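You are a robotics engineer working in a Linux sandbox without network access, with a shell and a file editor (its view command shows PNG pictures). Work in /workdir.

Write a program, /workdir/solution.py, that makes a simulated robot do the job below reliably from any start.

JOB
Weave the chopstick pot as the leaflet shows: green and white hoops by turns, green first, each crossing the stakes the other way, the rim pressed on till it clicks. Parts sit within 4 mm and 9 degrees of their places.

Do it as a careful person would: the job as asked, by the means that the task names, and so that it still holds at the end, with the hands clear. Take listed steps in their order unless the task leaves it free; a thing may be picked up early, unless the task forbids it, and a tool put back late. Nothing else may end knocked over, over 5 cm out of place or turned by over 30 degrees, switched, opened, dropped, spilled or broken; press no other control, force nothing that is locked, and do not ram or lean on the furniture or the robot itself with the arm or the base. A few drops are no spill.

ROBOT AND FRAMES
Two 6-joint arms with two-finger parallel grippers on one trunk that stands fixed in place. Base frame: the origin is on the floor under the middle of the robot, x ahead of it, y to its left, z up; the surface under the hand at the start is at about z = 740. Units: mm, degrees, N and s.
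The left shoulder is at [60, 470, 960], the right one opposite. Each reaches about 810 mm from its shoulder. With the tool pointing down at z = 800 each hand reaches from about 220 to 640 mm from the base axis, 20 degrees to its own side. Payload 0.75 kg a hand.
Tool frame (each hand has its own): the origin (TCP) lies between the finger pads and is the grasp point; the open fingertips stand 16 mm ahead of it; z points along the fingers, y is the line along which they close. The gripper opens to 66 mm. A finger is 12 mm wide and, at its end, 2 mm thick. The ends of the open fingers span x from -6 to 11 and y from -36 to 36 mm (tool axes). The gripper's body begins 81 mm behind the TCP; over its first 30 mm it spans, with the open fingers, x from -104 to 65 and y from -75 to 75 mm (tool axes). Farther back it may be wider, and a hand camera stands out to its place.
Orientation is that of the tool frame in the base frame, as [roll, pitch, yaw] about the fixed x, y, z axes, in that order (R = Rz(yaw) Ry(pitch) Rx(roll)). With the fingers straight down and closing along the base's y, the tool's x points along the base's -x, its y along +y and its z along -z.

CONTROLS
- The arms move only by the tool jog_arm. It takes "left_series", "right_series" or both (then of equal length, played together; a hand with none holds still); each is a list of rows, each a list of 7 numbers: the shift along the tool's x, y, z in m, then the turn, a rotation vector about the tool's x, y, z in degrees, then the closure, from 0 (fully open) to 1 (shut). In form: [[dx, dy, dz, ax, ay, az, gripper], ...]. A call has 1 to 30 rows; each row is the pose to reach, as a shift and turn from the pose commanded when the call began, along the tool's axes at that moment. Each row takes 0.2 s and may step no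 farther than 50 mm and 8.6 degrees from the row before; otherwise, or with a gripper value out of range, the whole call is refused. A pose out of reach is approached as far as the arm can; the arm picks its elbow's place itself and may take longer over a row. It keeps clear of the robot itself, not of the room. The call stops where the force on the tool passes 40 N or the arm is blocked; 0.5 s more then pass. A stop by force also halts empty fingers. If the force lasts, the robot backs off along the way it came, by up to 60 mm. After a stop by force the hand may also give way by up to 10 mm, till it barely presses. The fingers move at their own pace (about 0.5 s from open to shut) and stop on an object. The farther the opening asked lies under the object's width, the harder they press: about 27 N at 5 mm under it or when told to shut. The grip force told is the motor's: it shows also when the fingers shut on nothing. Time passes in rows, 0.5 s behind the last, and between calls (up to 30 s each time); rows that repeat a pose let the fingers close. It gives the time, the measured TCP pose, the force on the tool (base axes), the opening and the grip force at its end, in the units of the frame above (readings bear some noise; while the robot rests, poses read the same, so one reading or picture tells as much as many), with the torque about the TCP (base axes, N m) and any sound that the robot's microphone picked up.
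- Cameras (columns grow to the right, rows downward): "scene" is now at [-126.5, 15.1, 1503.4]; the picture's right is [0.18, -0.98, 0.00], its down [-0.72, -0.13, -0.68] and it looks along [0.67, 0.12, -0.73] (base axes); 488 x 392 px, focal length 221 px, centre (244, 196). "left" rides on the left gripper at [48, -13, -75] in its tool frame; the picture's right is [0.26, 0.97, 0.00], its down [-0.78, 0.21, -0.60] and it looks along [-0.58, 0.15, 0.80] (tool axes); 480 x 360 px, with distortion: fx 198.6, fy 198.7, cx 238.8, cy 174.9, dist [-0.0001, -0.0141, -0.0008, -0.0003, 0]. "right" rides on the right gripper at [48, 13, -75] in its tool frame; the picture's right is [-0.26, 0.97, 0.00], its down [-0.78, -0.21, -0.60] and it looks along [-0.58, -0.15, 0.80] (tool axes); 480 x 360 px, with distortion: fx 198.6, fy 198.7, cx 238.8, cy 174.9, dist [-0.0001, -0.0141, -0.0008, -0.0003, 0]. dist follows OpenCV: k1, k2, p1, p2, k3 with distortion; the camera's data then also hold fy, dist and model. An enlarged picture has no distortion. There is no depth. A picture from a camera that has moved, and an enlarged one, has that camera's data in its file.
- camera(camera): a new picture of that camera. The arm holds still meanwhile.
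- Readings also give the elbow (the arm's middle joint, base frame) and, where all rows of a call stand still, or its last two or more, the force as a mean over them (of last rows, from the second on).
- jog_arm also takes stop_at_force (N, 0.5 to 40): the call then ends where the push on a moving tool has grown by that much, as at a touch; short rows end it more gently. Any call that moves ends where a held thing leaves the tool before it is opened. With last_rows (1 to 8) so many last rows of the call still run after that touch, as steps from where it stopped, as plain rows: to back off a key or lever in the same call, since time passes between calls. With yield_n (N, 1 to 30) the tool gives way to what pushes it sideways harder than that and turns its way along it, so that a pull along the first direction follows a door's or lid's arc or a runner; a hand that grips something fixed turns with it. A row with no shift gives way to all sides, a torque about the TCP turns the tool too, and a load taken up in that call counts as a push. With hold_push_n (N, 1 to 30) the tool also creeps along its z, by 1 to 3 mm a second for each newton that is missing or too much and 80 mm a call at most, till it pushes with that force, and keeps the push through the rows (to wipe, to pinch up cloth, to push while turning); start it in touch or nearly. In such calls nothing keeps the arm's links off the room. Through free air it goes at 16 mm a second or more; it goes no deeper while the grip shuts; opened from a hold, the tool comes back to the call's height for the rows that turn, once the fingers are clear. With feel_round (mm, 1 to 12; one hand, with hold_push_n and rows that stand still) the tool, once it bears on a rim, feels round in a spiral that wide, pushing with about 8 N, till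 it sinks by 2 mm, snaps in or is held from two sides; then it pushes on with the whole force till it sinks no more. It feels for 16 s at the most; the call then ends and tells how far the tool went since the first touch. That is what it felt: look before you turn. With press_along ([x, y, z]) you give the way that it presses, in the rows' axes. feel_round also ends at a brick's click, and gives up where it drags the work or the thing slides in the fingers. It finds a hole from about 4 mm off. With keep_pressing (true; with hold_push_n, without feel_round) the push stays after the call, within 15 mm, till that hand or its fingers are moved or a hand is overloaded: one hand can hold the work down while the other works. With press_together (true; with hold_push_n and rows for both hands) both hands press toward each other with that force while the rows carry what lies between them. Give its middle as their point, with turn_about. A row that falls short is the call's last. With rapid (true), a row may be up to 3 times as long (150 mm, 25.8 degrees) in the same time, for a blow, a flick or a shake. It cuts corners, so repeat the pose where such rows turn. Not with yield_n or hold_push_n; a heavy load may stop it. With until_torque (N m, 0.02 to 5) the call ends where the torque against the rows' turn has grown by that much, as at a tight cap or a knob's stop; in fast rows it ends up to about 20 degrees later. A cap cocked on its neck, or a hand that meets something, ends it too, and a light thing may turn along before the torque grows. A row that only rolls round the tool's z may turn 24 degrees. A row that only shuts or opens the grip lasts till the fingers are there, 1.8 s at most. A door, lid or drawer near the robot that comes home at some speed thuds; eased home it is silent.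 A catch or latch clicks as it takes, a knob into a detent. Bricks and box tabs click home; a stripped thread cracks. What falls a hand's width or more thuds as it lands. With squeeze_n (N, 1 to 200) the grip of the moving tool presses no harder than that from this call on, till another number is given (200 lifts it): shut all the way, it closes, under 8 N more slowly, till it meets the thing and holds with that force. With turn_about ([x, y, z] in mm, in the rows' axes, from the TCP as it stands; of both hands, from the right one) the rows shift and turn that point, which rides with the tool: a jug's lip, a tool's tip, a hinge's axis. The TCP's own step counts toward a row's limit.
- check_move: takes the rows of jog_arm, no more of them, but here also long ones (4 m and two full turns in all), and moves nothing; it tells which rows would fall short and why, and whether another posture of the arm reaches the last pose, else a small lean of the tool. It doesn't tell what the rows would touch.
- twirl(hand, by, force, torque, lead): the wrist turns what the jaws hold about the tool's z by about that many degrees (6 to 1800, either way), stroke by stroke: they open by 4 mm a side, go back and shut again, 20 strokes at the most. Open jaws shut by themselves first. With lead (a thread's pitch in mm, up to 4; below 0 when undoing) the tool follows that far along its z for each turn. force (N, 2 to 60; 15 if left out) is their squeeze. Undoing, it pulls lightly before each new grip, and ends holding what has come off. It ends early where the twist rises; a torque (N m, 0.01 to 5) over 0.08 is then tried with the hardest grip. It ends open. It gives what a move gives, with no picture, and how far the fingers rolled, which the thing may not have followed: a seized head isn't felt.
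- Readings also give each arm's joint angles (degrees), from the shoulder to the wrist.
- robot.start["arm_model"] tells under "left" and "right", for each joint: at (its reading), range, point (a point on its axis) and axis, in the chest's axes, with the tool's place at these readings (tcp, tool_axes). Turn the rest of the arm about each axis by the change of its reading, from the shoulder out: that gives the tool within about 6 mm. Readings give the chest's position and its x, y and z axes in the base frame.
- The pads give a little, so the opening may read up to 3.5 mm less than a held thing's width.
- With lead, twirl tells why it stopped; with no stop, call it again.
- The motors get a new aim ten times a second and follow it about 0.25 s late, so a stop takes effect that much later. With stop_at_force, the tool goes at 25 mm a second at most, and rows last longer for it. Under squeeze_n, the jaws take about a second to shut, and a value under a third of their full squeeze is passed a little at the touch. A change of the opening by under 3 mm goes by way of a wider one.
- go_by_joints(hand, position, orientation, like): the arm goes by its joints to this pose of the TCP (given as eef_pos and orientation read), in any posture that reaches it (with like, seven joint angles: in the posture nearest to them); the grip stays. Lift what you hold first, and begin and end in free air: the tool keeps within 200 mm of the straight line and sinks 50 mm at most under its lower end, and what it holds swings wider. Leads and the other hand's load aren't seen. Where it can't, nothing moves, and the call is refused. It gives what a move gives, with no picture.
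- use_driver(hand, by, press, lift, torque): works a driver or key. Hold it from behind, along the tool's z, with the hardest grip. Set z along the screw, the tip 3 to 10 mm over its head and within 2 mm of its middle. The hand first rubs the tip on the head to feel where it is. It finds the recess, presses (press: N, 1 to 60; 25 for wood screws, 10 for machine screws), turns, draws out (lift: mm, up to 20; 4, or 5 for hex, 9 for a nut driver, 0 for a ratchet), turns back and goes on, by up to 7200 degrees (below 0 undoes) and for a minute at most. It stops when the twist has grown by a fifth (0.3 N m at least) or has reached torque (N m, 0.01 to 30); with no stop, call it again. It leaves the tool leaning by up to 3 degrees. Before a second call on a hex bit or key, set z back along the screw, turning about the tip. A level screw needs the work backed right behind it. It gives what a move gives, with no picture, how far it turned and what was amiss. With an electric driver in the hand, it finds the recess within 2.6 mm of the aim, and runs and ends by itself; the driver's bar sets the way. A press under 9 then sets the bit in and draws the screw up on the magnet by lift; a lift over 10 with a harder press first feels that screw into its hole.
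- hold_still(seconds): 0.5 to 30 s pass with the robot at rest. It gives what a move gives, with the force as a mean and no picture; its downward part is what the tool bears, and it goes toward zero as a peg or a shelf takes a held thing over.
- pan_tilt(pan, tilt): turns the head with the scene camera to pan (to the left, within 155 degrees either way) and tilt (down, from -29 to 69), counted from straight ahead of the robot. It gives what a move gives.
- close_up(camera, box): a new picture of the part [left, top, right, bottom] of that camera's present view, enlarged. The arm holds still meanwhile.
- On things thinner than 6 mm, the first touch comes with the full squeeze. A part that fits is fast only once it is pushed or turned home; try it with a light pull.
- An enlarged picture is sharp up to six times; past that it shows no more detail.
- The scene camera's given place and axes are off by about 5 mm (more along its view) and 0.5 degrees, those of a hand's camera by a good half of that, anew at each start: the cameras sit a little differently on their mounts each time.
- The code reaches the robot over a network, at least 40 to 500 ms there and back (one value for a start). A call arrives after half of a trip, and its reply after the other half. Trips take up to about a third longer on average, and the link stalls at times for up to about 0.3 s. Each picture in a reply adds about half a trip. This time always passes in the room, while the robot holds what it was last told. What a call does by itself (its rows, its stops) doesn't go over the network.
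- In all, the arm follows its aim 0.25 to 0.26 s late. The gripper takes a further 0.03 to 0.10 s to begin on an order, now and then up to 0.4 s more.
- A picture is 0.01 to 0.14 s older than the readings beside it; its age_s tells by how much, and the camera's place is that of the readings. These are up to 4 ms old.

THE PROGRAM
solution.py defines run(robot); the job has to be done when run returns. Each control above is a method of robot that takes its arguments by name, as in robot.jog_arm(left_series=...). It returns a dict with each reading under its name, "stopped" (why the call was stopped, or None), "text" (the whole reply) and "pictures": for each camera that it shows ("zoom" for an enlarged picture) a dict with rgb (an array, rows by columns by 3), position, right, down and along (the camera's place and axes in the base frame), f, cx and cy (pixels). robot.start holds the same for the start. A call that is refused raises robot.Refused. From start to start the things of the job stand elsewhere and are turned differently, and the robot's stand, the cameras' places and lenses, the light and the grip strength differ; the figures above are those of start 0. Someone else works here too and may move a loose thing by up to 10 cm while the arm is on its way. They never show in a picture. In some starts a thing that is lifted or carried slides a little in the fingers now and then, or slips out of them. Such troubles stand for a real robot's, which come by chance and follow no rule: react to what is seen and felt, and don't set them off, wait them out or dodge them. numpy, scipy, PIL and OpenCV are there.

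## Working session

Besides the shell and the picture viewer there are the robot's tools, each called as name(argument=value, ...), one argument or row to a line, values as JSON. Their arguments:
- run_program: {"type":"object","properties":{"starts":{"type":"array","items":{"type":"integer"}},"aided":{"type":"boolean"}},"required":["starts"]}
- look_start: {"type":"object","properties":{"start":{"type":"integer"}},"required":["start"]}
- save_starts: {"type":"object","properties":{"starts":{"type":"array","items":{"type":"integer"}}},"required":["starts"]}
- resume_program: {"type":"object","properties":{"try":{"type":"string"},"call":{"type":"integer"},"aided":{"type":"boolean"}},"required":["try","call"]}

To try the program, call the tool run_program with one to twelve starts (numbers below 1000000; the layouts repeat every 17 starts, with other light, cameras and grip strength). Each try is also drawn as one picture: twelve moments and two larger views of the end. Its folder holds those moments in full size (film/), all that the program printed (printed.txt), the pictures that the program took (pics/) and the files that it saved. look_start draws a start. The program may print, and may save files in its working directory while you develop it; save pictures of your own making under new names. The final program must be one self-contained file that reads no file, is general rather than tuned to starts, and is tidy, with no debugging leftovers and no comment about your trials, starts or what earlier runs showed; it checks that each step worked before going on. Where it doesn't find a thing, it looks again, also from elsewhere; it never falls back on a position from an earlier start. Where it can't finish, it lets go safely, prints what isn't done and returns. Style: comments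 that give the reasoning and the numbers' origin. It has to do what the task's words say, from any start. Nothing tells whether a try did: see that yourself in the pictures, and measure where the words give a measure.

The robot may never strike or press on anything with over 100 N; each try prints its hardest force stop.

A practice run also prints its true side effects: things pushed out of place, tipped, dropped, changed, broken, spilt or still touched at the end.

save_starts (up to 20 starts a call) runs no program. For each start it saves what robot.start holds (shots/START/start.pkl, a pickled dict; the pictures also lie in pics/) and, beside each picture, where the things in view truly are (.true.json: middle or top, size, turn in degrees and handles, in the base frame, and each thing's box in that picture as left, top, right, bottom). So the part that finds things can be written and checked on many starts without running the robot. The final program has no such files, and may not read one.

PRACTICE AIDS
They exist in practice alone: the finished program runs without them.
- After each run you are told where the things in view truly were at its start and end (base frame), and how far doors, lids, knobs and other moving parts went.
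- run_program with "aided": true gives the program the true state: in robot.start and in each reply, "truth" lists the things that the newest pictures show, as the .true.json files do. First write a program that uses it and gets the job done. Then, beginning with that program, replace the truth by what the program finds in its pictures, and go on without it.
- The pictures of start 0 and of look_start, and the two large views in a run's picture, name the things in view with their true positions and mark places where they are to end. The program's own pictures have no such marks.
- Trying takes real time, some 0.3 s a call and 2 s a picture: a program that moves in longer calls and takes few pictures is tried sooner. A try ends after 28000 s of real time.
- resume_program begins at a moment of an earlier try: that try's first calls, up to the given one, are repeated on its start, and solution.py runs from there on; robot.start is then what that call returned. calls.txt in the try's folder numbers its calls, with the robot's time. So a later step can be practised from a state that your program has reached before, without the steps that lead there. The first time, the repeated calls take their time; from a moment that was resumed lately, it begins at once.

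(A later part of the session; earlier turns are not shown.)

View /tmp/m.png

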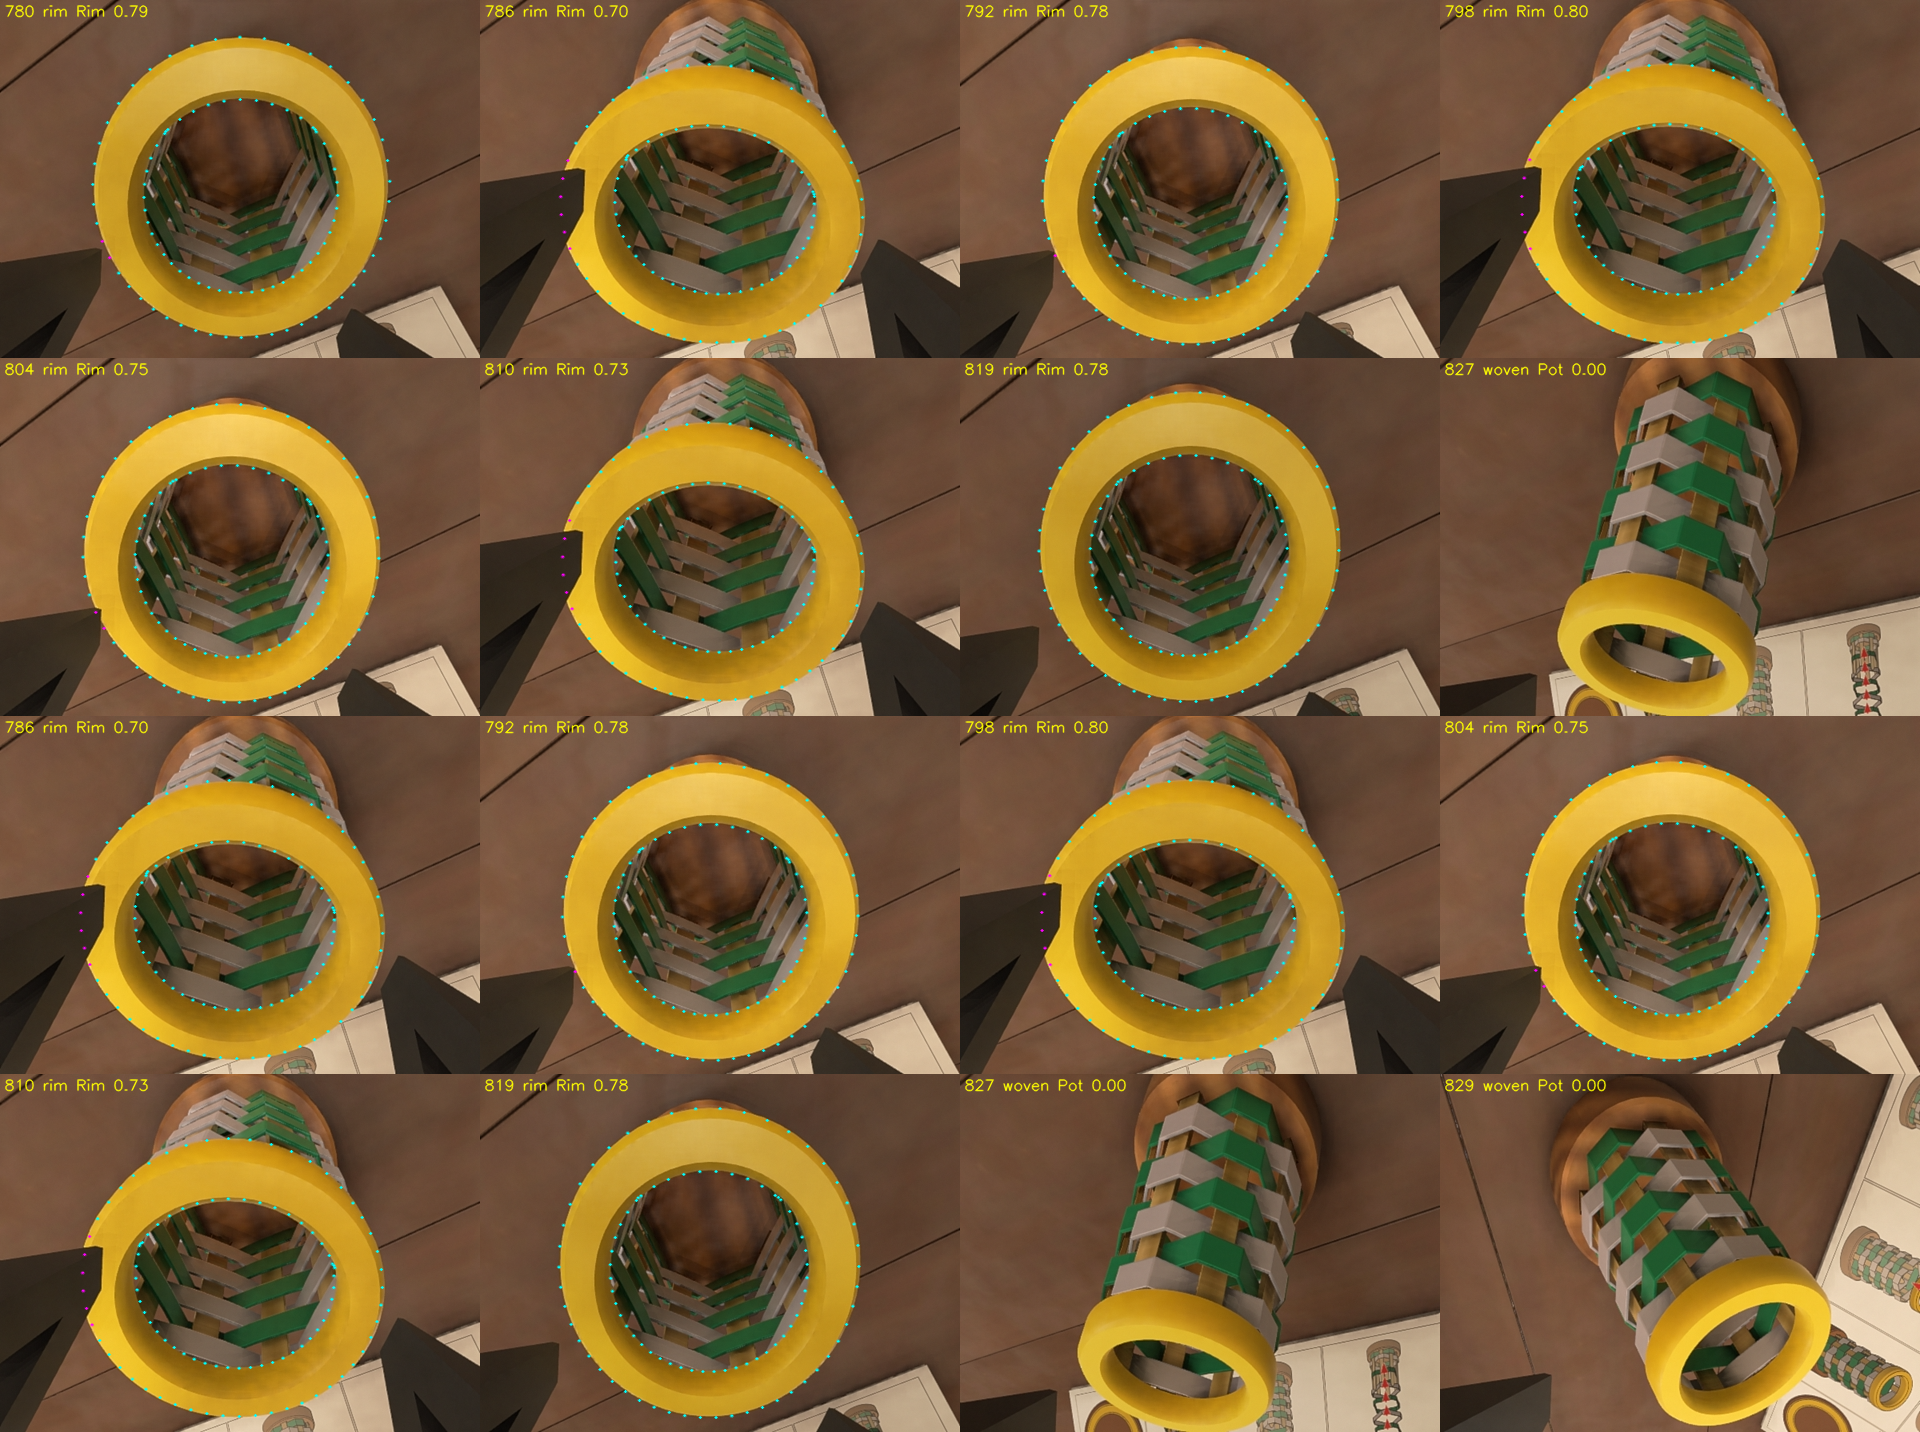

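```bash
cd /workdir && wc -l src/*.py && cat build.sh && cat src/a_geom.py src/b_view.py
```

```text
  115 src/a_geom.py
  229 src/b_view.py
  334 src/c_arm.py
  292 src/d_parts.py
  695 src/e_job.py
 1665 total
#!/bin/bash
# dev build; extra python lines as arguments
cd /workdir
( cat src/a_geom.py src/b_view.py src/c_arm.py src/d_parts.py dev/dbg.py dev/rec.py; grep -v '#F$' src/e_job.py; cat dev/tail.py; for l in "$@"; do echo "$l"; done ) > solution.py
python3 -m py_compile solution.py
import copy
import itertools
from collections import namedtuple

import cv2
import numpy as np
from scipy.spatial.transform import Rotation


class Trouble(Exception):
    """A check failed: the step has to be tried anew."""


# ---------------------------------------------------------------- geometry
# Units are mm and degrees. A pose is a 4 x 4 matrix.

def rot(v):
    return cv2.Rodrigues(np.radians(np.array(v, float)))[0]


def rotvec(R):
    return Rotation.from_matrix(R).as_rotvec(degrees=True)


def pose(p=(0, 0, 0), R=np.eye(3)):
    T = np.eye(4)
    T[:3, :3], T[:3, 3] = R, p
    return T


def spin(angle):
    return pose(R=rot([0, 0, angle]))


def inv(T):
    return pose(-T[:3, :3].T @ T[:3, 3], T[:3, :3].T)


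def app(T, points):
    return np.asarray(points, float) @ T[:3, :3].T + T[:3, 3]


def bump(T, x):
    """T shifted by x[:3] and turned by x[3:] along its own axes."""
    return T @ pose(x[:3], rot(x[3:6]))


def six(T):
    return np.r_[T[:3, 3], rotvec(T[:3, :3])]


def raised(T, dz):
    return pose([0, 0, dz]) @ T


def norm(v):
    return np.linalg.norm(v, axis=-1)


def unit(v):
    return v / (norm(v)[..., None] + 1e-9)


def heading(v):
    return np.degrees(np.arctan2(v[1], v[0]))


def way(angle):
    return rot([0, 0, angle])[:, 0]


def wrap(angle, period=360):
    return (angle + period / 2) % period - period / 2


def level(xy, z, yaw=0):
    return pose([xy[0], xy[1], z]) @ spin(yaw)


def down(yaw, lean=0):
    """Fingers down with the tool's x toward yaw, then leant toward its x."""
    return rot([0, 0, yaw]) @ np.diag([1., -1, -1]) @ rot([0, lean, 0])


def upright(T):
    return level(T[:2, 3], T[2, 3], heading(T[:3, 0]))


def tilt(T):
    return np.degrees(np.arccos(np.clip(T[2, 2], -1, 1)))


def apart(A, B):
    """Distance between two poses as seen from above."""
    return norm(A[:2, 3] - B[:2, 3])


def off_line(points, a, b):
    """Distance of points from the segment between a and b."""
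    t = np.clip((points - a) @ (b - a) / ((b - a) @ (b - a) + 1e-9), 0, 1)
    return norm(points - a - t[..., None] * (b - a))


def nudges(*ranges):
    """All small poses from (half range, step) for each of x, y, z and the turns about them."""
    ranges = [r or (0, 1) for r in ranges + (None,) * (6 - len(ranges))]
    steps = [np.arange(-(half // step), half // step + 1) * step for half, step in ranges]
    return np.array([bump(np.eye(4), x) for x in itertools.product(*steps)])


def slope_of(function, x):
    value = function(x)
    return value, np.stack([(function(x + d) - value) / .001 for d in .001 * np.eye(len(x))], 1)


# ---------------------------------------------------------------- shapes

class Shape:
    """A solid lofted through rings of corners, each anticlockwise from above.

    The rings run up its outside; a hollow solid goes on down its inside.
    """

    def __init__(self, rings, hollow=False, spacing=3.):
        self.rings, self.corners = len(rings), np.vstack(rings)
        index = np.arange(len(self.corners)).reshape(len(rings), -1)
        pairs = list(zip(index, np.roll(index, -1, 0)))
        faces = [[a[i - 1], a[i], b[i], b[i - 1]]
                 for a, b in (pairs if hollow else pairs[:-1]) for i in range(len(a))]
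        self.faces = np.array(faces if hollow else faces + [index[0][::-1], index[-1]])
        quads = self.corners[self.faces]
        self.middles = quads.mean(1)
        self.normals = np.cross(quads[:, 2] - quads[:, 0], quads[:, 3] - quads[:, 1])
        owner = {(f[i - 1], f[i]): k for k, f in enumerate(self.faces) for i in range(4)}
        marks, sides = [], []
        for (i, j), k in owner.items():
            a, b = self.corners[i], self.corners[j]
            marks.append(line(a, b, max(1, round(norm(b - a) / spacing))))
            sides += [(k, owner[j, i])] * len(marks[-1])
        self.marks, self.sides = np.vstack(marks), np.array(sides)

    def outline(self, T, view):
        """Marks along the silhouette, running so that the solid is on their left."""
        facing = ((app(inv(T), view.place) - self.middles) * self.normals).sum(1) > 0
        return self.marks[facing[self.sides[:, 0]] & ~facing[self.sides[:, 1]]]


def line(a, b, count):
    """Marks (place and direction) spread along an edge."""
    a, b = np.array(a, float), np.array(b, float)
    t = (np.arange(count)[:, None] + .5) / count
    return np.c_[a + (b - a) * t, np.tile(unit(b - a), (count, 1))]


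def loop(corners, spacing):
    return np.vstack([line(a, b, max(1, round(norm(b - a) / spacing)))
                      for a, b in zip(np.roll(corners, 1, 0), corners)])


def moved(T, marks):
    return np.c_[app(T, marks[:, :3]), marks[:, 3:] @ T[:3, :3].T]


def circle(radius, z, count=48):
    return np.array([radius * way(a) + [0, 0, z] for a in np.arange(count) * 360 / count])


def box(x, y, z):
    return np.array([[x, -y, z], [x, y, z], [-x, y, z], [-x, -y, z]], float)


def hoop_ring(offset, z, outer=41.5, inner=34.5, long=8.5, short=7.5):
    """A hoop's 16 corners: flats outside and inside the stakes by turns, joined by slants."""
    flats = [(outer, long, 0), (inner, short, 45)]
    mid = np.array([rot([0, 0, 90 * k + turn]) @ [r, side * half, z]
                    for k in range(4) for r, half, turn in flats for side in (-1, 1)])
    out = np.cross(unit(mid - np.roll(mid, 1, 0)), [0, 0, 1])
    mitre = out + np.roll(out, -1, 0)
    return mid + offset * mitre / (mitre * out).sum(1)[:, None]


# ---------------------------------------------------------------- pictures

class View:
    """A picture without distortion, and the pose of its camera."""

    def __init__(self, picture):
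        self.rgb = picture['rgb']
        self.f, self.centre = picture['f'], np.array([picture['cx'], picture['cy']]) - .5
        u, _, v = np.linalg.svd(np.c_[picture['right'], picture['down'], picture['along']])
        self.pose = pose(picture['position'], u @ v)
        # In logarithms, light and colour cast only add a constant; 12 tames the dark grain.
        log = np.log(cv2.GaussianBlur(self.rgb.astype(np.float32), (0, 0), .8) + 12)
        # A fourth channel is zero on all kinds of wood, and grows toward green.
        self.log = np.dstack([log, np.maximum(log[..., 1] - log[..., 0] + .2, 0)])
        self.hidden = np.zeros(self.rgb.shape[:2], np.uint8)

    @property
    def place(self):
        return self.pose[:3, 3]

    def pixel(self, points):
        c = (np.asarray(points, float) - self.place) @ self.pose[:3, :3]
        return self.centre + self.f * c[..., :2] / np.maximum(c[..., 2:], 1)

    def at(self, image, uv):
        grid = np.clip(uv, -9, 9999).astype(np.float32).reshape(len(uv), -1, 2)
        values = cv2.remap(image, grid, None, cv2.INTER_LINEAR, borderMode=cv2.BORDER_REPLICATE)
        return values.reshape(uv.shape[:-1] + image.shape[2:])

    def shows(self, uv):
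        inside = (uv > 2).all(-1) & (uv < np.array(self.hidden.shape[::-1]) - 3).all(-1)
        return inside & (self.at(self.hidden, uv) == 0)

    def across(self, marks):
        """The marks' pixels and the directions to their left."""
        uv = self.pixel(marks[:, :3])
        along = unit(self.pixel(marks[:, :3] + .1 * marks[:, 3:]) - uv)
        return uv, np.c_[along[:, 1], -along[:, 0]]

    def edges(self, marks, reach, tone):
        """For each mark the best edge within reach pixels: its pixel, normal and weight.

        Only edges count at which the tone (weights of the log channels) rises to the left.
        """
        uv, normal = self.across(marks)
        steps = np.arange(-reach - 1, reach + 1.01, .5)
        probes = uv[:, None] + normal[:, None] * steps[:, None]
        profile = sum(self.at(self.log, probes + normal[:, None, ::-1] * [side, -side])
                      for side in (-1.5, 0, 1.5)) / 3
        slope = (profile[:, 2:] - profile[:, :-2]) @ tone
        before, here, after = slope[:, :-2], slope[:, 1:-1], slope[:, 2:]
        steps = steps[2:-2]
        # A slope of .02 a pixel is the grain's, one of .1 is a clear edge.
        clear = np.minimum(here / .1, 1) * ((here >= after) & (here > before) & (here > .02))
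        best = np.arange(len(uv)), (clear * np.exp(-1.4 * (steps / reach) ** 2)).argmax(1)
        bend = np.minimum(before[best] - 2 * here[best] + after[best], -1e-6)
        offset = steps[best[1]] + np.clip(.25 * (before[best] - after[best]) / bend, -.5, .5)
        return uv + normal * offset[:, None], normal, clear[best] * self.shows(uv)

    def contrast(self, marks, poses, tone, width):
        """For each pose, how much the tone rises across the marks, over width mm a side."""
        image = self.log @ np.float32(tone)
        middle = moved(poses[len(poses) // 2], marks)
        normal = self.across(middle)[1] * np.maximum(width * self.f / norm(middle[:, :3] - self.place), 1.5)[:, None]
        uv = self.pixel(np.einsum('kij,nj->kni', poses[:, :3, :3], marks[:, :3]) + poses[:, None, :3, 3])
        rise = self.at(image, uv + normal) - self.at(image, uv - normal)
        return (np.clip(rise, -.4, .4) * self.shows(uv)).sum(1)

    def behind(self, solids):
        """The same picture, with what lies behind the hulls of these point sets left out."""
        view = copy.copy(self)
        view.hidden = self.hidden.copy()
        for points in solids:
            hull = cv2.convexHull(np.clip(self.pixel(points), -9999, 9999).astype(np.int32))
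            cv2.fillConvexPoly(view.hidden, hull, 1)
            cv2.polylines(view.hidden, [hull], True, 1, 7)
        return view

    def search(self, thing, middle, half, cell=2.5):
        """Rough (score, pose) of such things on the table within half of middle, best first.

        The picture is laid flat at the thing's height. Each of its spokes asks that the tone
        stands out at a first point against the others, and that those are bare table.
        """
        pad, count = int(abs(thing.spokes).max() / cell) + 1, int(half / cell)
        steps = np.arange(-count - pad, count + pad + .9, .5) * cell
        uv = self.pixel(np.stack(np.broadcast_arrays(
            middle[0] + steps[:, None], middle[1] + steps, thing.top), -1))
        flat, seen = self.at(self.log, uv), self.shows(uv)[::2, ::2]
        tone = flat @ np.float32(thing.hue)
        size = 2 * round(2 * thing.slack / cell) + 1
        on = cv2.dilate(tone, cv2.getStructuringElement(cv2.MORPH_ELLIPSE, (size, size)))[::2, ::2]
        # The table's sheen lifts its log green by up to .3; the leaflet's paper lies .7 above.
        bright = flat[..., 1] > np.percentile(self.log[self.hidden == 0, 1], 30) + .5
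        off = (tone + bright)[::2, ::2]
        scores = []
        for yaw in thing.headings:
            total = 0
            for spoke in np.rint(thing.spokes @ rot([0, 0, yaw])[:2, :2].T / cell).astype(int) + pad:
                first, *others = [np.s_[i:i + 2 * count + 1, j:j + 2 * count + 1] for i, j in spoke]
                rise = (on[first] - np.max([off[part] for part in others], 0)) / thing.rise
                total += np.tanh(4 * rise - 1.3) * (seen[first] & seen[others[0]])
            scores.append(cv2.blur(np.float32(total) / len(thing.spokes), (3, 3)))
        score, turn = np.max(scores, 0), np.argmax(scores, 0)
        found = []
        while score.max() > .3:
            i, j = np.unravel_index(score.argmax(), score.shape)
            xy = middle[:2] + (np.array([i, j]) - count) * cell
            found.append((score[i, j], level(xy, thing.top, thing.headings[turn[i, j]])))
            cv2.circle(score, (int(j), int(i)), int(60 / cell), 0, -1)
        return found


# A model is a list of (view, marks_of, tone); marks_of(pose, view) gives marks in its frame.
Sighting = namedtuple('Sighting', 'pose share shown doubt')


def scan(model, starts, shifts, width):
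    """Of all starts, each with all shifts, the pose whose outline has the most contrast."""
    tried = []
    for T in starts:
        values = sum(view.contrast(marks_of(T, view), T @ shifts, tone, width) for view, marks_of, tone in model)
        tried.append((values.max(), T @ shifts[values.argmax()]))
    return max(tried, key=lambda pair: pair[0])[1]


def best_of(sightings):
    return max(sightings, key=lambda seen: seen.share)


def fit(model, start, spread, reaches=(6, 5, 4, 3, 2, 2, 1.5)):
    """Lays a model onto the edges in pictures, the search narrowing through reaches (pixels).

    spread tells how far it may shift and turn from start along its own axes. Gives the pose,
    the share of the marks in view that lie on an edge, the share in view, and the pose's covariance.
    """
    x = np.zeros(6)
    prior = np.diag(1 / np.array(spread, float) ** 2)
    for reach in reaches:
        T = bump(start, x)
        views, marks = [part[0] for part in model], [marks_of(T, view) for view, marks_of, _ in model]
        found = [view.edges(moved(T, m), reach, tone) for (view, _, tone), m in zip(model, marks)]
        clear = np.concatenate([weight for _, _, weight in found])

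        def gaps(x):
            T = bump(start, x)
            return np.concatenate([((view.pixel(app(T, m[:, :3])) - uv) * normal).sum(1)
                                   for view, m, (uv, normal, _) in zip(views, marks, found)])

        gap, slopes = slope_of(gaps, x)
        step = np.zeros(6)
        for _ in range(4):
            weight = clear / (1 + ((gap + slopes @ step) / (.25 * reach)) ** 2)
            known = slopes.T @ (slopes * weight[:, None])
            step = -np.linalg.solve(known + prior, slopes.T @ (weight * gap) + prior @ x)
        x = x + step
    hits = ((clear > 0) & (abs(gap + slopes @ step) < 1.2)).sum()
    shown = sum(view.shows(view.pixel(app(T, m[:, :3]))).sum() for view, m in zip(views, marks))
    # Neighbouring marks err alike, so they count half; the .001 keeps a ring's turn finite.
    return Sighting(bump(start, x), hits / max(shown, 30), shown / len(gap),
                    np.linalg.inv(known / 2 + .001 * np.eye(6)))
```

```bash
cd /workdir && cat src/c_arm.py
```

```text
# ---------------------------------------------------------------- arms

# Links, from robot.start["arm_model"]: shoulder to elbow, elbow to wrist, wrist to TCP.
UPPER, FORE, HAND = 305.9, 300., 199.8
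# The middle of the fingertips. This and the finger's shape are from the hand cameras' pictures.
TIP = np.array([3., 0, 16])
# A finger: corners (x, y from its pad outward, z) of the wedge and of the knuckle behind it.
FINGER = [np.array([[x, y, z] for xs, ys, z in part for x in xs for y in ys], float) for part in (
    [((-3, 9), (-.5, 4), 17), ((-25, 19), (-.5, 25), -34)],
    [((-40, 19), (0, 25), -34), ((-45, 28), (5, 27), -43), ((-45, 28), (5, 30), -62)])]
# The edges of its outline: the back, the end and the lower side.
FINGER_EDGES = np.vstack([line([7.9, 3.3, 16], [13.7, 15.1, -12], 14), line([-1.65, .35, 16], [7.9, .35, 16], 12),
                          line([-11.6, 3, -12], [-1.65, .35, 16], 14)])
# Corners of the gripper's body, from the task's figures, and of its camera.
BODY = np.array([[x, side * y, z] for x, y, z in ((-104, 75, -81), (65, 75, -81), (80, 35, -56)) for side in (-1, 1)], float)
TABLE = 740
# x and z of the front edge of the robot's own deck, from check_move.
DECK = 160, 890
SHOULDER = np.eye(6)[1]


def clearance(T, opening, points):
    """How far the hand at pose T stays off these points, and its body off the table and the robot's own deck."""
    x, y, z = app(inv(T), points).T
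    half = opening / 2
    behind, ahead, aside = (np.interp(z, [-81, -80, -56, -55, -35, -34, 17], sizes) for sizes in (
        [104, 45, 45, 45, 45, 25, 3], [80, 80, 80, 28, 28, 19, 9], [75, *[half + 30] * 4, half + 25, half + 4]))
    body = app(T, BODY)
    return min(np.max([-behind - x, x - ahead, abs(y) - aside, z - 17], 0).min(), body[:, 2].min() - TABLE,
               np.maximum(body[:, 0] - DECK[0], body[:, 2] - DECK[1]).min())


class Arm:
    """One arm with its camera, made to go where it is told to within a millimetre.

    Joints are counted as waist, shoulder, elbow, roll, wrist and spin. Two things stand
    between a command and the tool. Friction leaves each joint behind its aim by an amount
    that depends on the way it last moved (lag); the aims are led by that much. And the
    readings are off by some degrees (errors); pictures of level things show by how much.
    """

    def __init__(self, robot, name):
        self.robot, self.name = robot, name
        self.side = 1 if name == 'left' else -1
        self.shoulder = np.array([60, 470 * self.side, 960.])
        # The camera's told place and the told pose differ by up to a millimetre; skew makes them agree.
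        self.heard, self.skew = '', np.zeros(6)
        self.read(robot.start)
        self.aim, self.closure = self.forward(self.q), 0.
        first = View(robot.start['pictures'][name])
        self.lens = first.f, first.centre
        self.mount = self.told_mount = inv(self.aim) @ first.pose
        # Reading minus aim after moving up (first row) and down; refined with every move.
        self.lag = np.array([[-.15, -.2, 0, -.15, -.2, -.3], [.15, 2., .85, .15, .1, .3]])
        # The six joints' errors, and x, y and yaw of the thing in view; the task tells of 2 to 6 degrees.
        self.errors, self.doubt = np.zeros(9), np.diag([1.5, 1.5, 1.5, 3, 3, 3, 0, 0, 0]) ** 2
        self.keep_errors()
        # What the fingers hold, its pose in the tool's frame, and the opening that lets it go.
        self.held = self.hold = self.release = None

    # ---- kinematics

    def forward(self, q):
        upper = rot([0, 0, q[0]]) @ rot([0, q[1], 0])
        fore = upper @ rot([0, q[2], 0])
        tool = fore @ rot([0, 0, q[3]]) @ rot([0, q[4], 0]) @ rot([0, 0, q[5]])
        return pose(self.shoulder + UPPER * upper[:, 2] + FORE * fore[:, 2] + HAND * tool[:, 2], tool)

    def wrist(self, T):
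        return T[:3, 3] - HAND * T[:3, 2] - self.shoulder

    def backward(self, T):
        """Joints for a pose; one out of reach gives the stretched arm."""
        w = self.wrist(T)
        d = np.clip(norm(w), 50, UPPER + FORE - .01)
        shoulder = np.degrees(np.arctan2(norm(w[:2]), w[2])
                              - np.arccos((UPPER ** 2 + d * d - FORE ** 2) / (2 * UPPER * d)))
        elbow = np.degrees(np.arccos((d * d - UPPER ** 2 - FORE ** 2) / (2 * UPPER * FORE)))
        rest = (rot([0, 0, heading(w)]) @ rot([0, shoulder + elbow, 0])).T @ T[:3, :3]
        return np.r_[heading(w), shoulder, elbow, Rotation.from_matrix(rest).as_euler('ZYZ', degrees=True)]

    def joints(self, T):
        return self.backward(T) - self.errors[:6]

    @property
    def tool(self):
        return self.forward(self.q + self.errors[:6])

    @property
    def cruise(self):
        """Height of the TCP on its way: the fingertips and what they hold clear the stakes by 20 mm."""
        return 1062 if isinstance(self.held, Stake) else 955

    def reaches(self, T, spare=10):
        """Whether a pose is within reach, with a bend left in the elbow and room in the joints.

        The shoulder's range ends at 70 degrees, and the aims lead by up to 3.
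        """
        q, w = self.joints(T), self.wrist(T)
        return (norm(w[:2]) > 150 and norm(w) < UPPER + FORE - spare
                and q[1] < 67 and abs(q[3]) < 80 and 12 < q[4] < 120 and abs(q[5]) < 160)

    def within(self, T):
        """The pose, drawn toward the shoulder as far as it takes to be in reach."""
        w = self.wrist(T)
        over = norm(w[:2]) - np.sqrt((UPPER + FORE - 10) ** 2 - w[2] ** 2)
        return pose(max(over, 0) * way(heading(-w))) @ T

    def distance(self, T):
        return norm(T[:2, 3] - self.shoulder[:2])

    def bearing(self, T):
        """Direction from a place toward the shoulder: the tool's yaw with no spin."""
        return heading(self.shoulder[:2] - T[:2, 3])

    # ---- seeing

    def camera(self, q, errors):
        return self.forward(q + errors[:6]) @ self.mount

    def vantage(self, T, distance, turn=0, lean=5):
        """The steepest pose from which the camera sees a place in front of the fingers."""
        sight = self.mount[:3, 3] + distance * unit(np.array([-.22, 0, 1]))
        turned = [down(self.bearing(T), a) @ rot([0, 0, turn]) for a in range(lean, -50, -5)]
        poses = [pose(T[:3, 3] - R @ sight, R) for R in turned]
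        poses = [raised(X, max(0, self.cruise - X[2, 3])) for X in poses]
        return next((X for X in poses if self.reaches(X, 15)), self.within(poses[len(poses) // 2]))

    def look(self, points, fingers=False):
        """The closest enlargement that shows these points; the fingers are left out of it."""
        f, centre = self.lens
        c = app(inv(self.camera(self.q, self.errors)), np.reshape(points, (-1, 3)))
        size = np.array([480, 360])
        uv = np.clip(centre + f * c[:, :2] / np.maximum(c[:, 2:], 1), 0, size)
        half = size * np.clip((np.ptp(uv, axis=0) / size).max(), 1 / 6, .99) / 2
        middle = np.clip((uv.min(0) + uv.max(0)) / 2, half, size - half)
        reply = self.robot.close_up(camera=self.name, box=np.r_[middle - half, middle + half].tolist())
        view = View(reply['pictures']['zoom'])
        # A hand that bears on something may have crept on since the last reading.
        view.q = self.backward(view.pose @ inv(self.told_mount))
        self.skew, self.q = self.skew + (view.q - self.q) * self.settled, view.q
        view.pose, view.tool = self.camera(self.q, self.errors), self.tool
        return view if fingers else view.behind(app(view.tool, (part + [0, self.opening / 2, 0]) * [1, side, 1])
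                                                for side in (-1, 1) for part in FINGER)

    def find_mount(self):
        """The camera sits some millimetres off its told place; the fingers show by how much."""
        one = FINGER_EDGES + [0, self.opening / 2, 0, 0, 0, 0]
        marks = np.vstack([one, one * [1, -1, 1, -1, 1, -1]])
        view = self.look(app(self.tool, marks[:, :3] * [1.5, 1.2, 1]), fingers=True)
        model = [(view, lambda T, view: marks, np.array([0, 1., 0, 0]))]
        rough = scan(model, [view.tool @ pose([0, 0, z]) for z in range(-8, 9, 2)], nudges((9, .8), (9, .8)), .6)
        seen = fit(model, rough, (4, 4, 4, .05, .05, .1))
        rec('mount', view, T=seen.pose, m=marks); log('mount', self.name, six(inv(view.tool) @ seen.pose), seen.share)  #D
        if seen.share > .7:
            self.mount = inv(seen.pose) @ view.tool @ self.mount
        return seen.share > .7

    def calibrate(self, view, seen, height, again=False):
        """Refines the errors (Kalman filter) from a level thing of known height.

        The errors change a little with posture, so each new thing starts from the base ones;
        again tells that it is the thing last seen, and hasn't moved. Returns its new pose.
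        """
        relative = inv(view.pose) @ seen.pose
        if not again:
            self.errors = self.base[0].copy()
            T = self.camera(view.q, self.errors) @ relative
            self.errors[6:] = *T[:2, 3], heading(T[:3, 0])
            self.doubt = self.base[1] + np.diag([.2] * 6 + [300, 300, 100]) ** 2

        def gaps(x):
            return six(inv(level(x[6:], height, x[8])) @ self.camera(view.q, x) @ relative)

        # What constant errors leave unexplained between near postures: .5 mm and .25 degrees.
        x, noise = self.errors, seen.doubt + np.diag([.5, .5, .5, .25, .25, .25]) ** 2
        for _ in range(2):
            gap, slopes = slope_of(gaps, x)
            gain = self.doubt @ slopes.T @ np.linalg.inv(slopes @ self.doubt @ slopes.T + noise)
            x = self.errors - gain @ (gap + slopes @ (self.errors - x))
        self.errors, self.doubt = x, self.doubt - gain @ slopes @ self.doubt
        return self.camera(view.q, x) @ relative

    def keep_errors(self):
        self.base = self.errors, np.pad(self.doubt[:6, :6], (0, 3))

    # ---- moving

    def read(self, reply):
        R = Rotation.from_euler('xyz', reply[self.name + '_orientation'], degrees=True).as_matrix()
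        self.q, self.settled = self.backward(pose(reply[self.name + '_eef_pos'], R)) + self.skew, False
        self.force = np.array(reply[self.name + '_contact_force'])
        self.opening = reply[self.name + '_gripper_width']
        self.heard += reply.get('heard') or ''
        self.reply = reply

    def rise(self):
        """Goes up by the one control that takes a pose outright; from then on the aim is known."""
        self.aim = self.within(raised(self.forward(self.q), max(5, 1025 - self.tool[2, 3])))
        angles = Rotation.from_matrix(self.aim[:3, :3]).as_euler('xyz', degrees=True)
        self.read(self.robot.go_by_joints(hand=self.name, position=self.aim[:3, 3].tolist(), orientation=angles.tolist(),
                                          like=list(self.reply[self.name + '_joint angles'])))
        log('rise', self.name, self.q - self.backward(self.aim))  #D

    def recover(self):
        """Gets clear of the table, and sure of the aim again, which a stop leaves in doubt."""
        self.move(self.tool, *self.lane(self.tool, max(1020, self.cruise)), step=15, free=False)
        self.rise()

    def send(self, aims):
        """Plays joint aims as rows of jog_arm. Returns whether it ran to the end."""
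        poses, last = [], self.backward(self.aim)
        for q in aims:
            step = six(inv(self.forward(last)) @ self.forward(q))
            count = int(max(norm(step[:3]) / 46, norm(step[3:]) / 8)) + 1
            poses += [self.forward(last + (q - last) * (i + 1) / count) for i in range(count)]
            last = q
        for i in range(0, len(poses), 30):
            rows = [[*(six(inv(self.aim) @ T) * ([.001] * 3 + [1] * 3)).tolist(), self.closure]
                    for T in poses[i:i + 30]]
            self.read(self.robot.jog_arm(**{self.name + '_series': rows}))
            self.aim = poses[i:i + 30][-1]
            note(self)  #D
            if self.reply['stopped'] or 'out of reach' in self.reply['text']:
                self.aim = self.forward(self.q)
                return False
        return True

    def follow(self, path, free=True):
        """Goes through joint readings, leading each joint by its lag.

        In free air it learns the lag, and a stop is a trouble.
        """
        path = np.array([self.q, *path])
        sense = np.sign(np.diff(path, axis=0)) * (np.ptp(path, axis=0) > .03)
        lead = sense * (self.lag[1] - self.lag[0]) / 2 - self.lag.mean(0)
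        done = self.send([path[0] + lead[0], *(path[1:] + lead), path[-1] + lead[-1]])
        if free:
            if not done:
                raise Trouble(f'the {self.name} arm was stopped: {self.reply["stopped"]}')
            rec('mv', kind='move', aim=path[-1] + lead[-1], q=self.q, sense=sense[-1], target=path[-1], arm=self.name)  #D
            miss = np.clip(self.q - path[-1], -1, 1)
            self.lag += miss * np.where(sense[-1] > 0, [[.4], [.2]], [[.2], [.4]]) * abs(sense[-1])

    def between(self, A, B, step):
        """Joint readings along the straight way from A to B, easing in and out."""
        first, last = self.joints(A), self.joints(B)
        count = int(1.3 * max(norm(B[:3, 3] - A[:3, 3]) / step, norm(last - first) / 7)) + 1
        path = []
        for t in np.arange(1, count + 1) / count:
            t = .5 * t + .25 - .25 * np.cos(np.pi * t)
            z = unit(A[:3, 2] * (1 - t) + B[:3, 2] * t)
            x = unit(np.cross([0, 1, 0], z))
            wrist = self.shoulder + self.wrist(A) * (1 - t) + self.wrist(B) * t
            q = self.joints(pose(wrist + HAND * z, np.c_[x, np.cross(z, x), z]))
            path.append(np.r_[q[:5], first[5] * (1 - t) + last[5] * t])
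        return path

    def move(self, *poses, step=35, free=True):
        poses = [self.tool, *poses]
        self.follow([q for A, B in zip(poses, poses[1:]) for q in self.between(A, B, step)], free)

    def lane(self, T, height):
        """The way from a pose up to a height."""
        rise = height - T[2, 3]
        return [self.within(raised(T, rise * t)) for t in (.4, 1) if rise > 5]

    def travel(self, T):
        """Up, across and down, so that nothing on the table is in the way."""
        self.move(*self.lane(self.tool, self.cruise), *self.lane(T, self.cruise)[::-1], T)

    def park(self):
        self.travel(pose([330, 470 * self.side, max(1020, self.cruise)], down(180)))

    def swing(self, point, depth):
        """Where a point (base frame) gets as the shoulder alone lowers it by depth, and the joints' change."""
        arm = point - self.shoulder
        reach = norm(arm[:2])
        return point + depth * np.r_[arm[:2] * arm[2] / reach ** 2, -1], SHOULDER * np.degrees(depth / reach)

    def miss(self, T, point):
        """Where a point (tool frame) would land if it sank now, and its height; both from where pose T has it."""
        now, goal = app(self.tool, point), app(T, point)
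        return (self.swing(now, now[2] - goal[2])[0] - goal)[:2], now[2] - goal[2]

    def trim(self, T, point=TIP, near=1.2, height=0, tries=5):
        """Brings a point (tool frame) to where pose T has it, or to where it can sink there from that height.

        On small steps the joints stick and then jump by 3 mm. A dying wobble leaves each in the middle
        of its play instead, with a scatter of .6 mm; the shoulder comes from above, as it will go on.
        Returns whether it got within near.
        """
        target = self.joints(T) - self.swing(app(T, point), height)[1]
        for _ in range(tries):
            sag, play = self.lag.mean(0), (self.lag[1] - self.lag[0]) / 2
            wobble = np.array([(play + size) * sense for size, sense in zip(
                (.5, .4, .3, .2, .1, 0, 0, 0), (-1, 1, -1, 1, -1, 1, 0, 0))])
            wobble[:, 1] = play[1] * np.array([-1, -1, -1, 1, 1, 1, 1, 1]) - [.9, .9, .9, .9, .45, 0, 0, 0]
            if not self.send(target - sag + wobble):
                raise Trouble(f'the {self.name} arm was stopped: {self.reply["stopped"]}')
            self.lag, self.settled = self.lag + .5 * np.clip(self.q - target, -1, 1), True
            aside, above = self.miss(T, point)
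            log('      trim', aside, above - height, self.q - target); rec('mv', kind='trim', aim=target - sag, q=self.q, arm=self.name)  #D
            if norm(aside) < near and abs(above - height) < 2:
                return True
        return False

    def sink(self, point, depth):
        """Lowers a point (tool frame) by the shoulder alone, which strays least from its way."""
        change = self.swing(app(self.tool, point), depth)[1]
        aim = self.backward(self.aim)
        aim[1] = self.q[1] - self.lag[0, 1]
        self.send([aim + change * t for t in [*np.linspace(0, 1, int(depth / 3.5) + 2)[1:], 1]])

    def load(self, force, q):
        """How far the joints' aims must lead for the fingertips to press down with a force.

        Shoulder and elbow give by 1 degree for 5.6 N m. A lower aim for the tool would push sideways too.
        """
        lever = slope_of(lambda q: app(self.forward(q), TIP), q)[1][2] * 180 / np.pi / 1000
        return -force * lever / 5.6 * [0, 1, 1, 0, 0, 0]

    def press(self, force):
        self.follow([self.q + self.load(force, self.q) * t for t in (.3, .6, 1, 1.001, 1.002)], free=False)

    def set_jaws(self, opening):
        """The opening that the jaws take during the next move."""
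        self.closure = float(np.clip(1 - opening / 66, 0, 1))

    def grip(self, opening):
        self.set_jaws(opening)
        self.send([self.q - self.lag.mean(0)] * 4)
```

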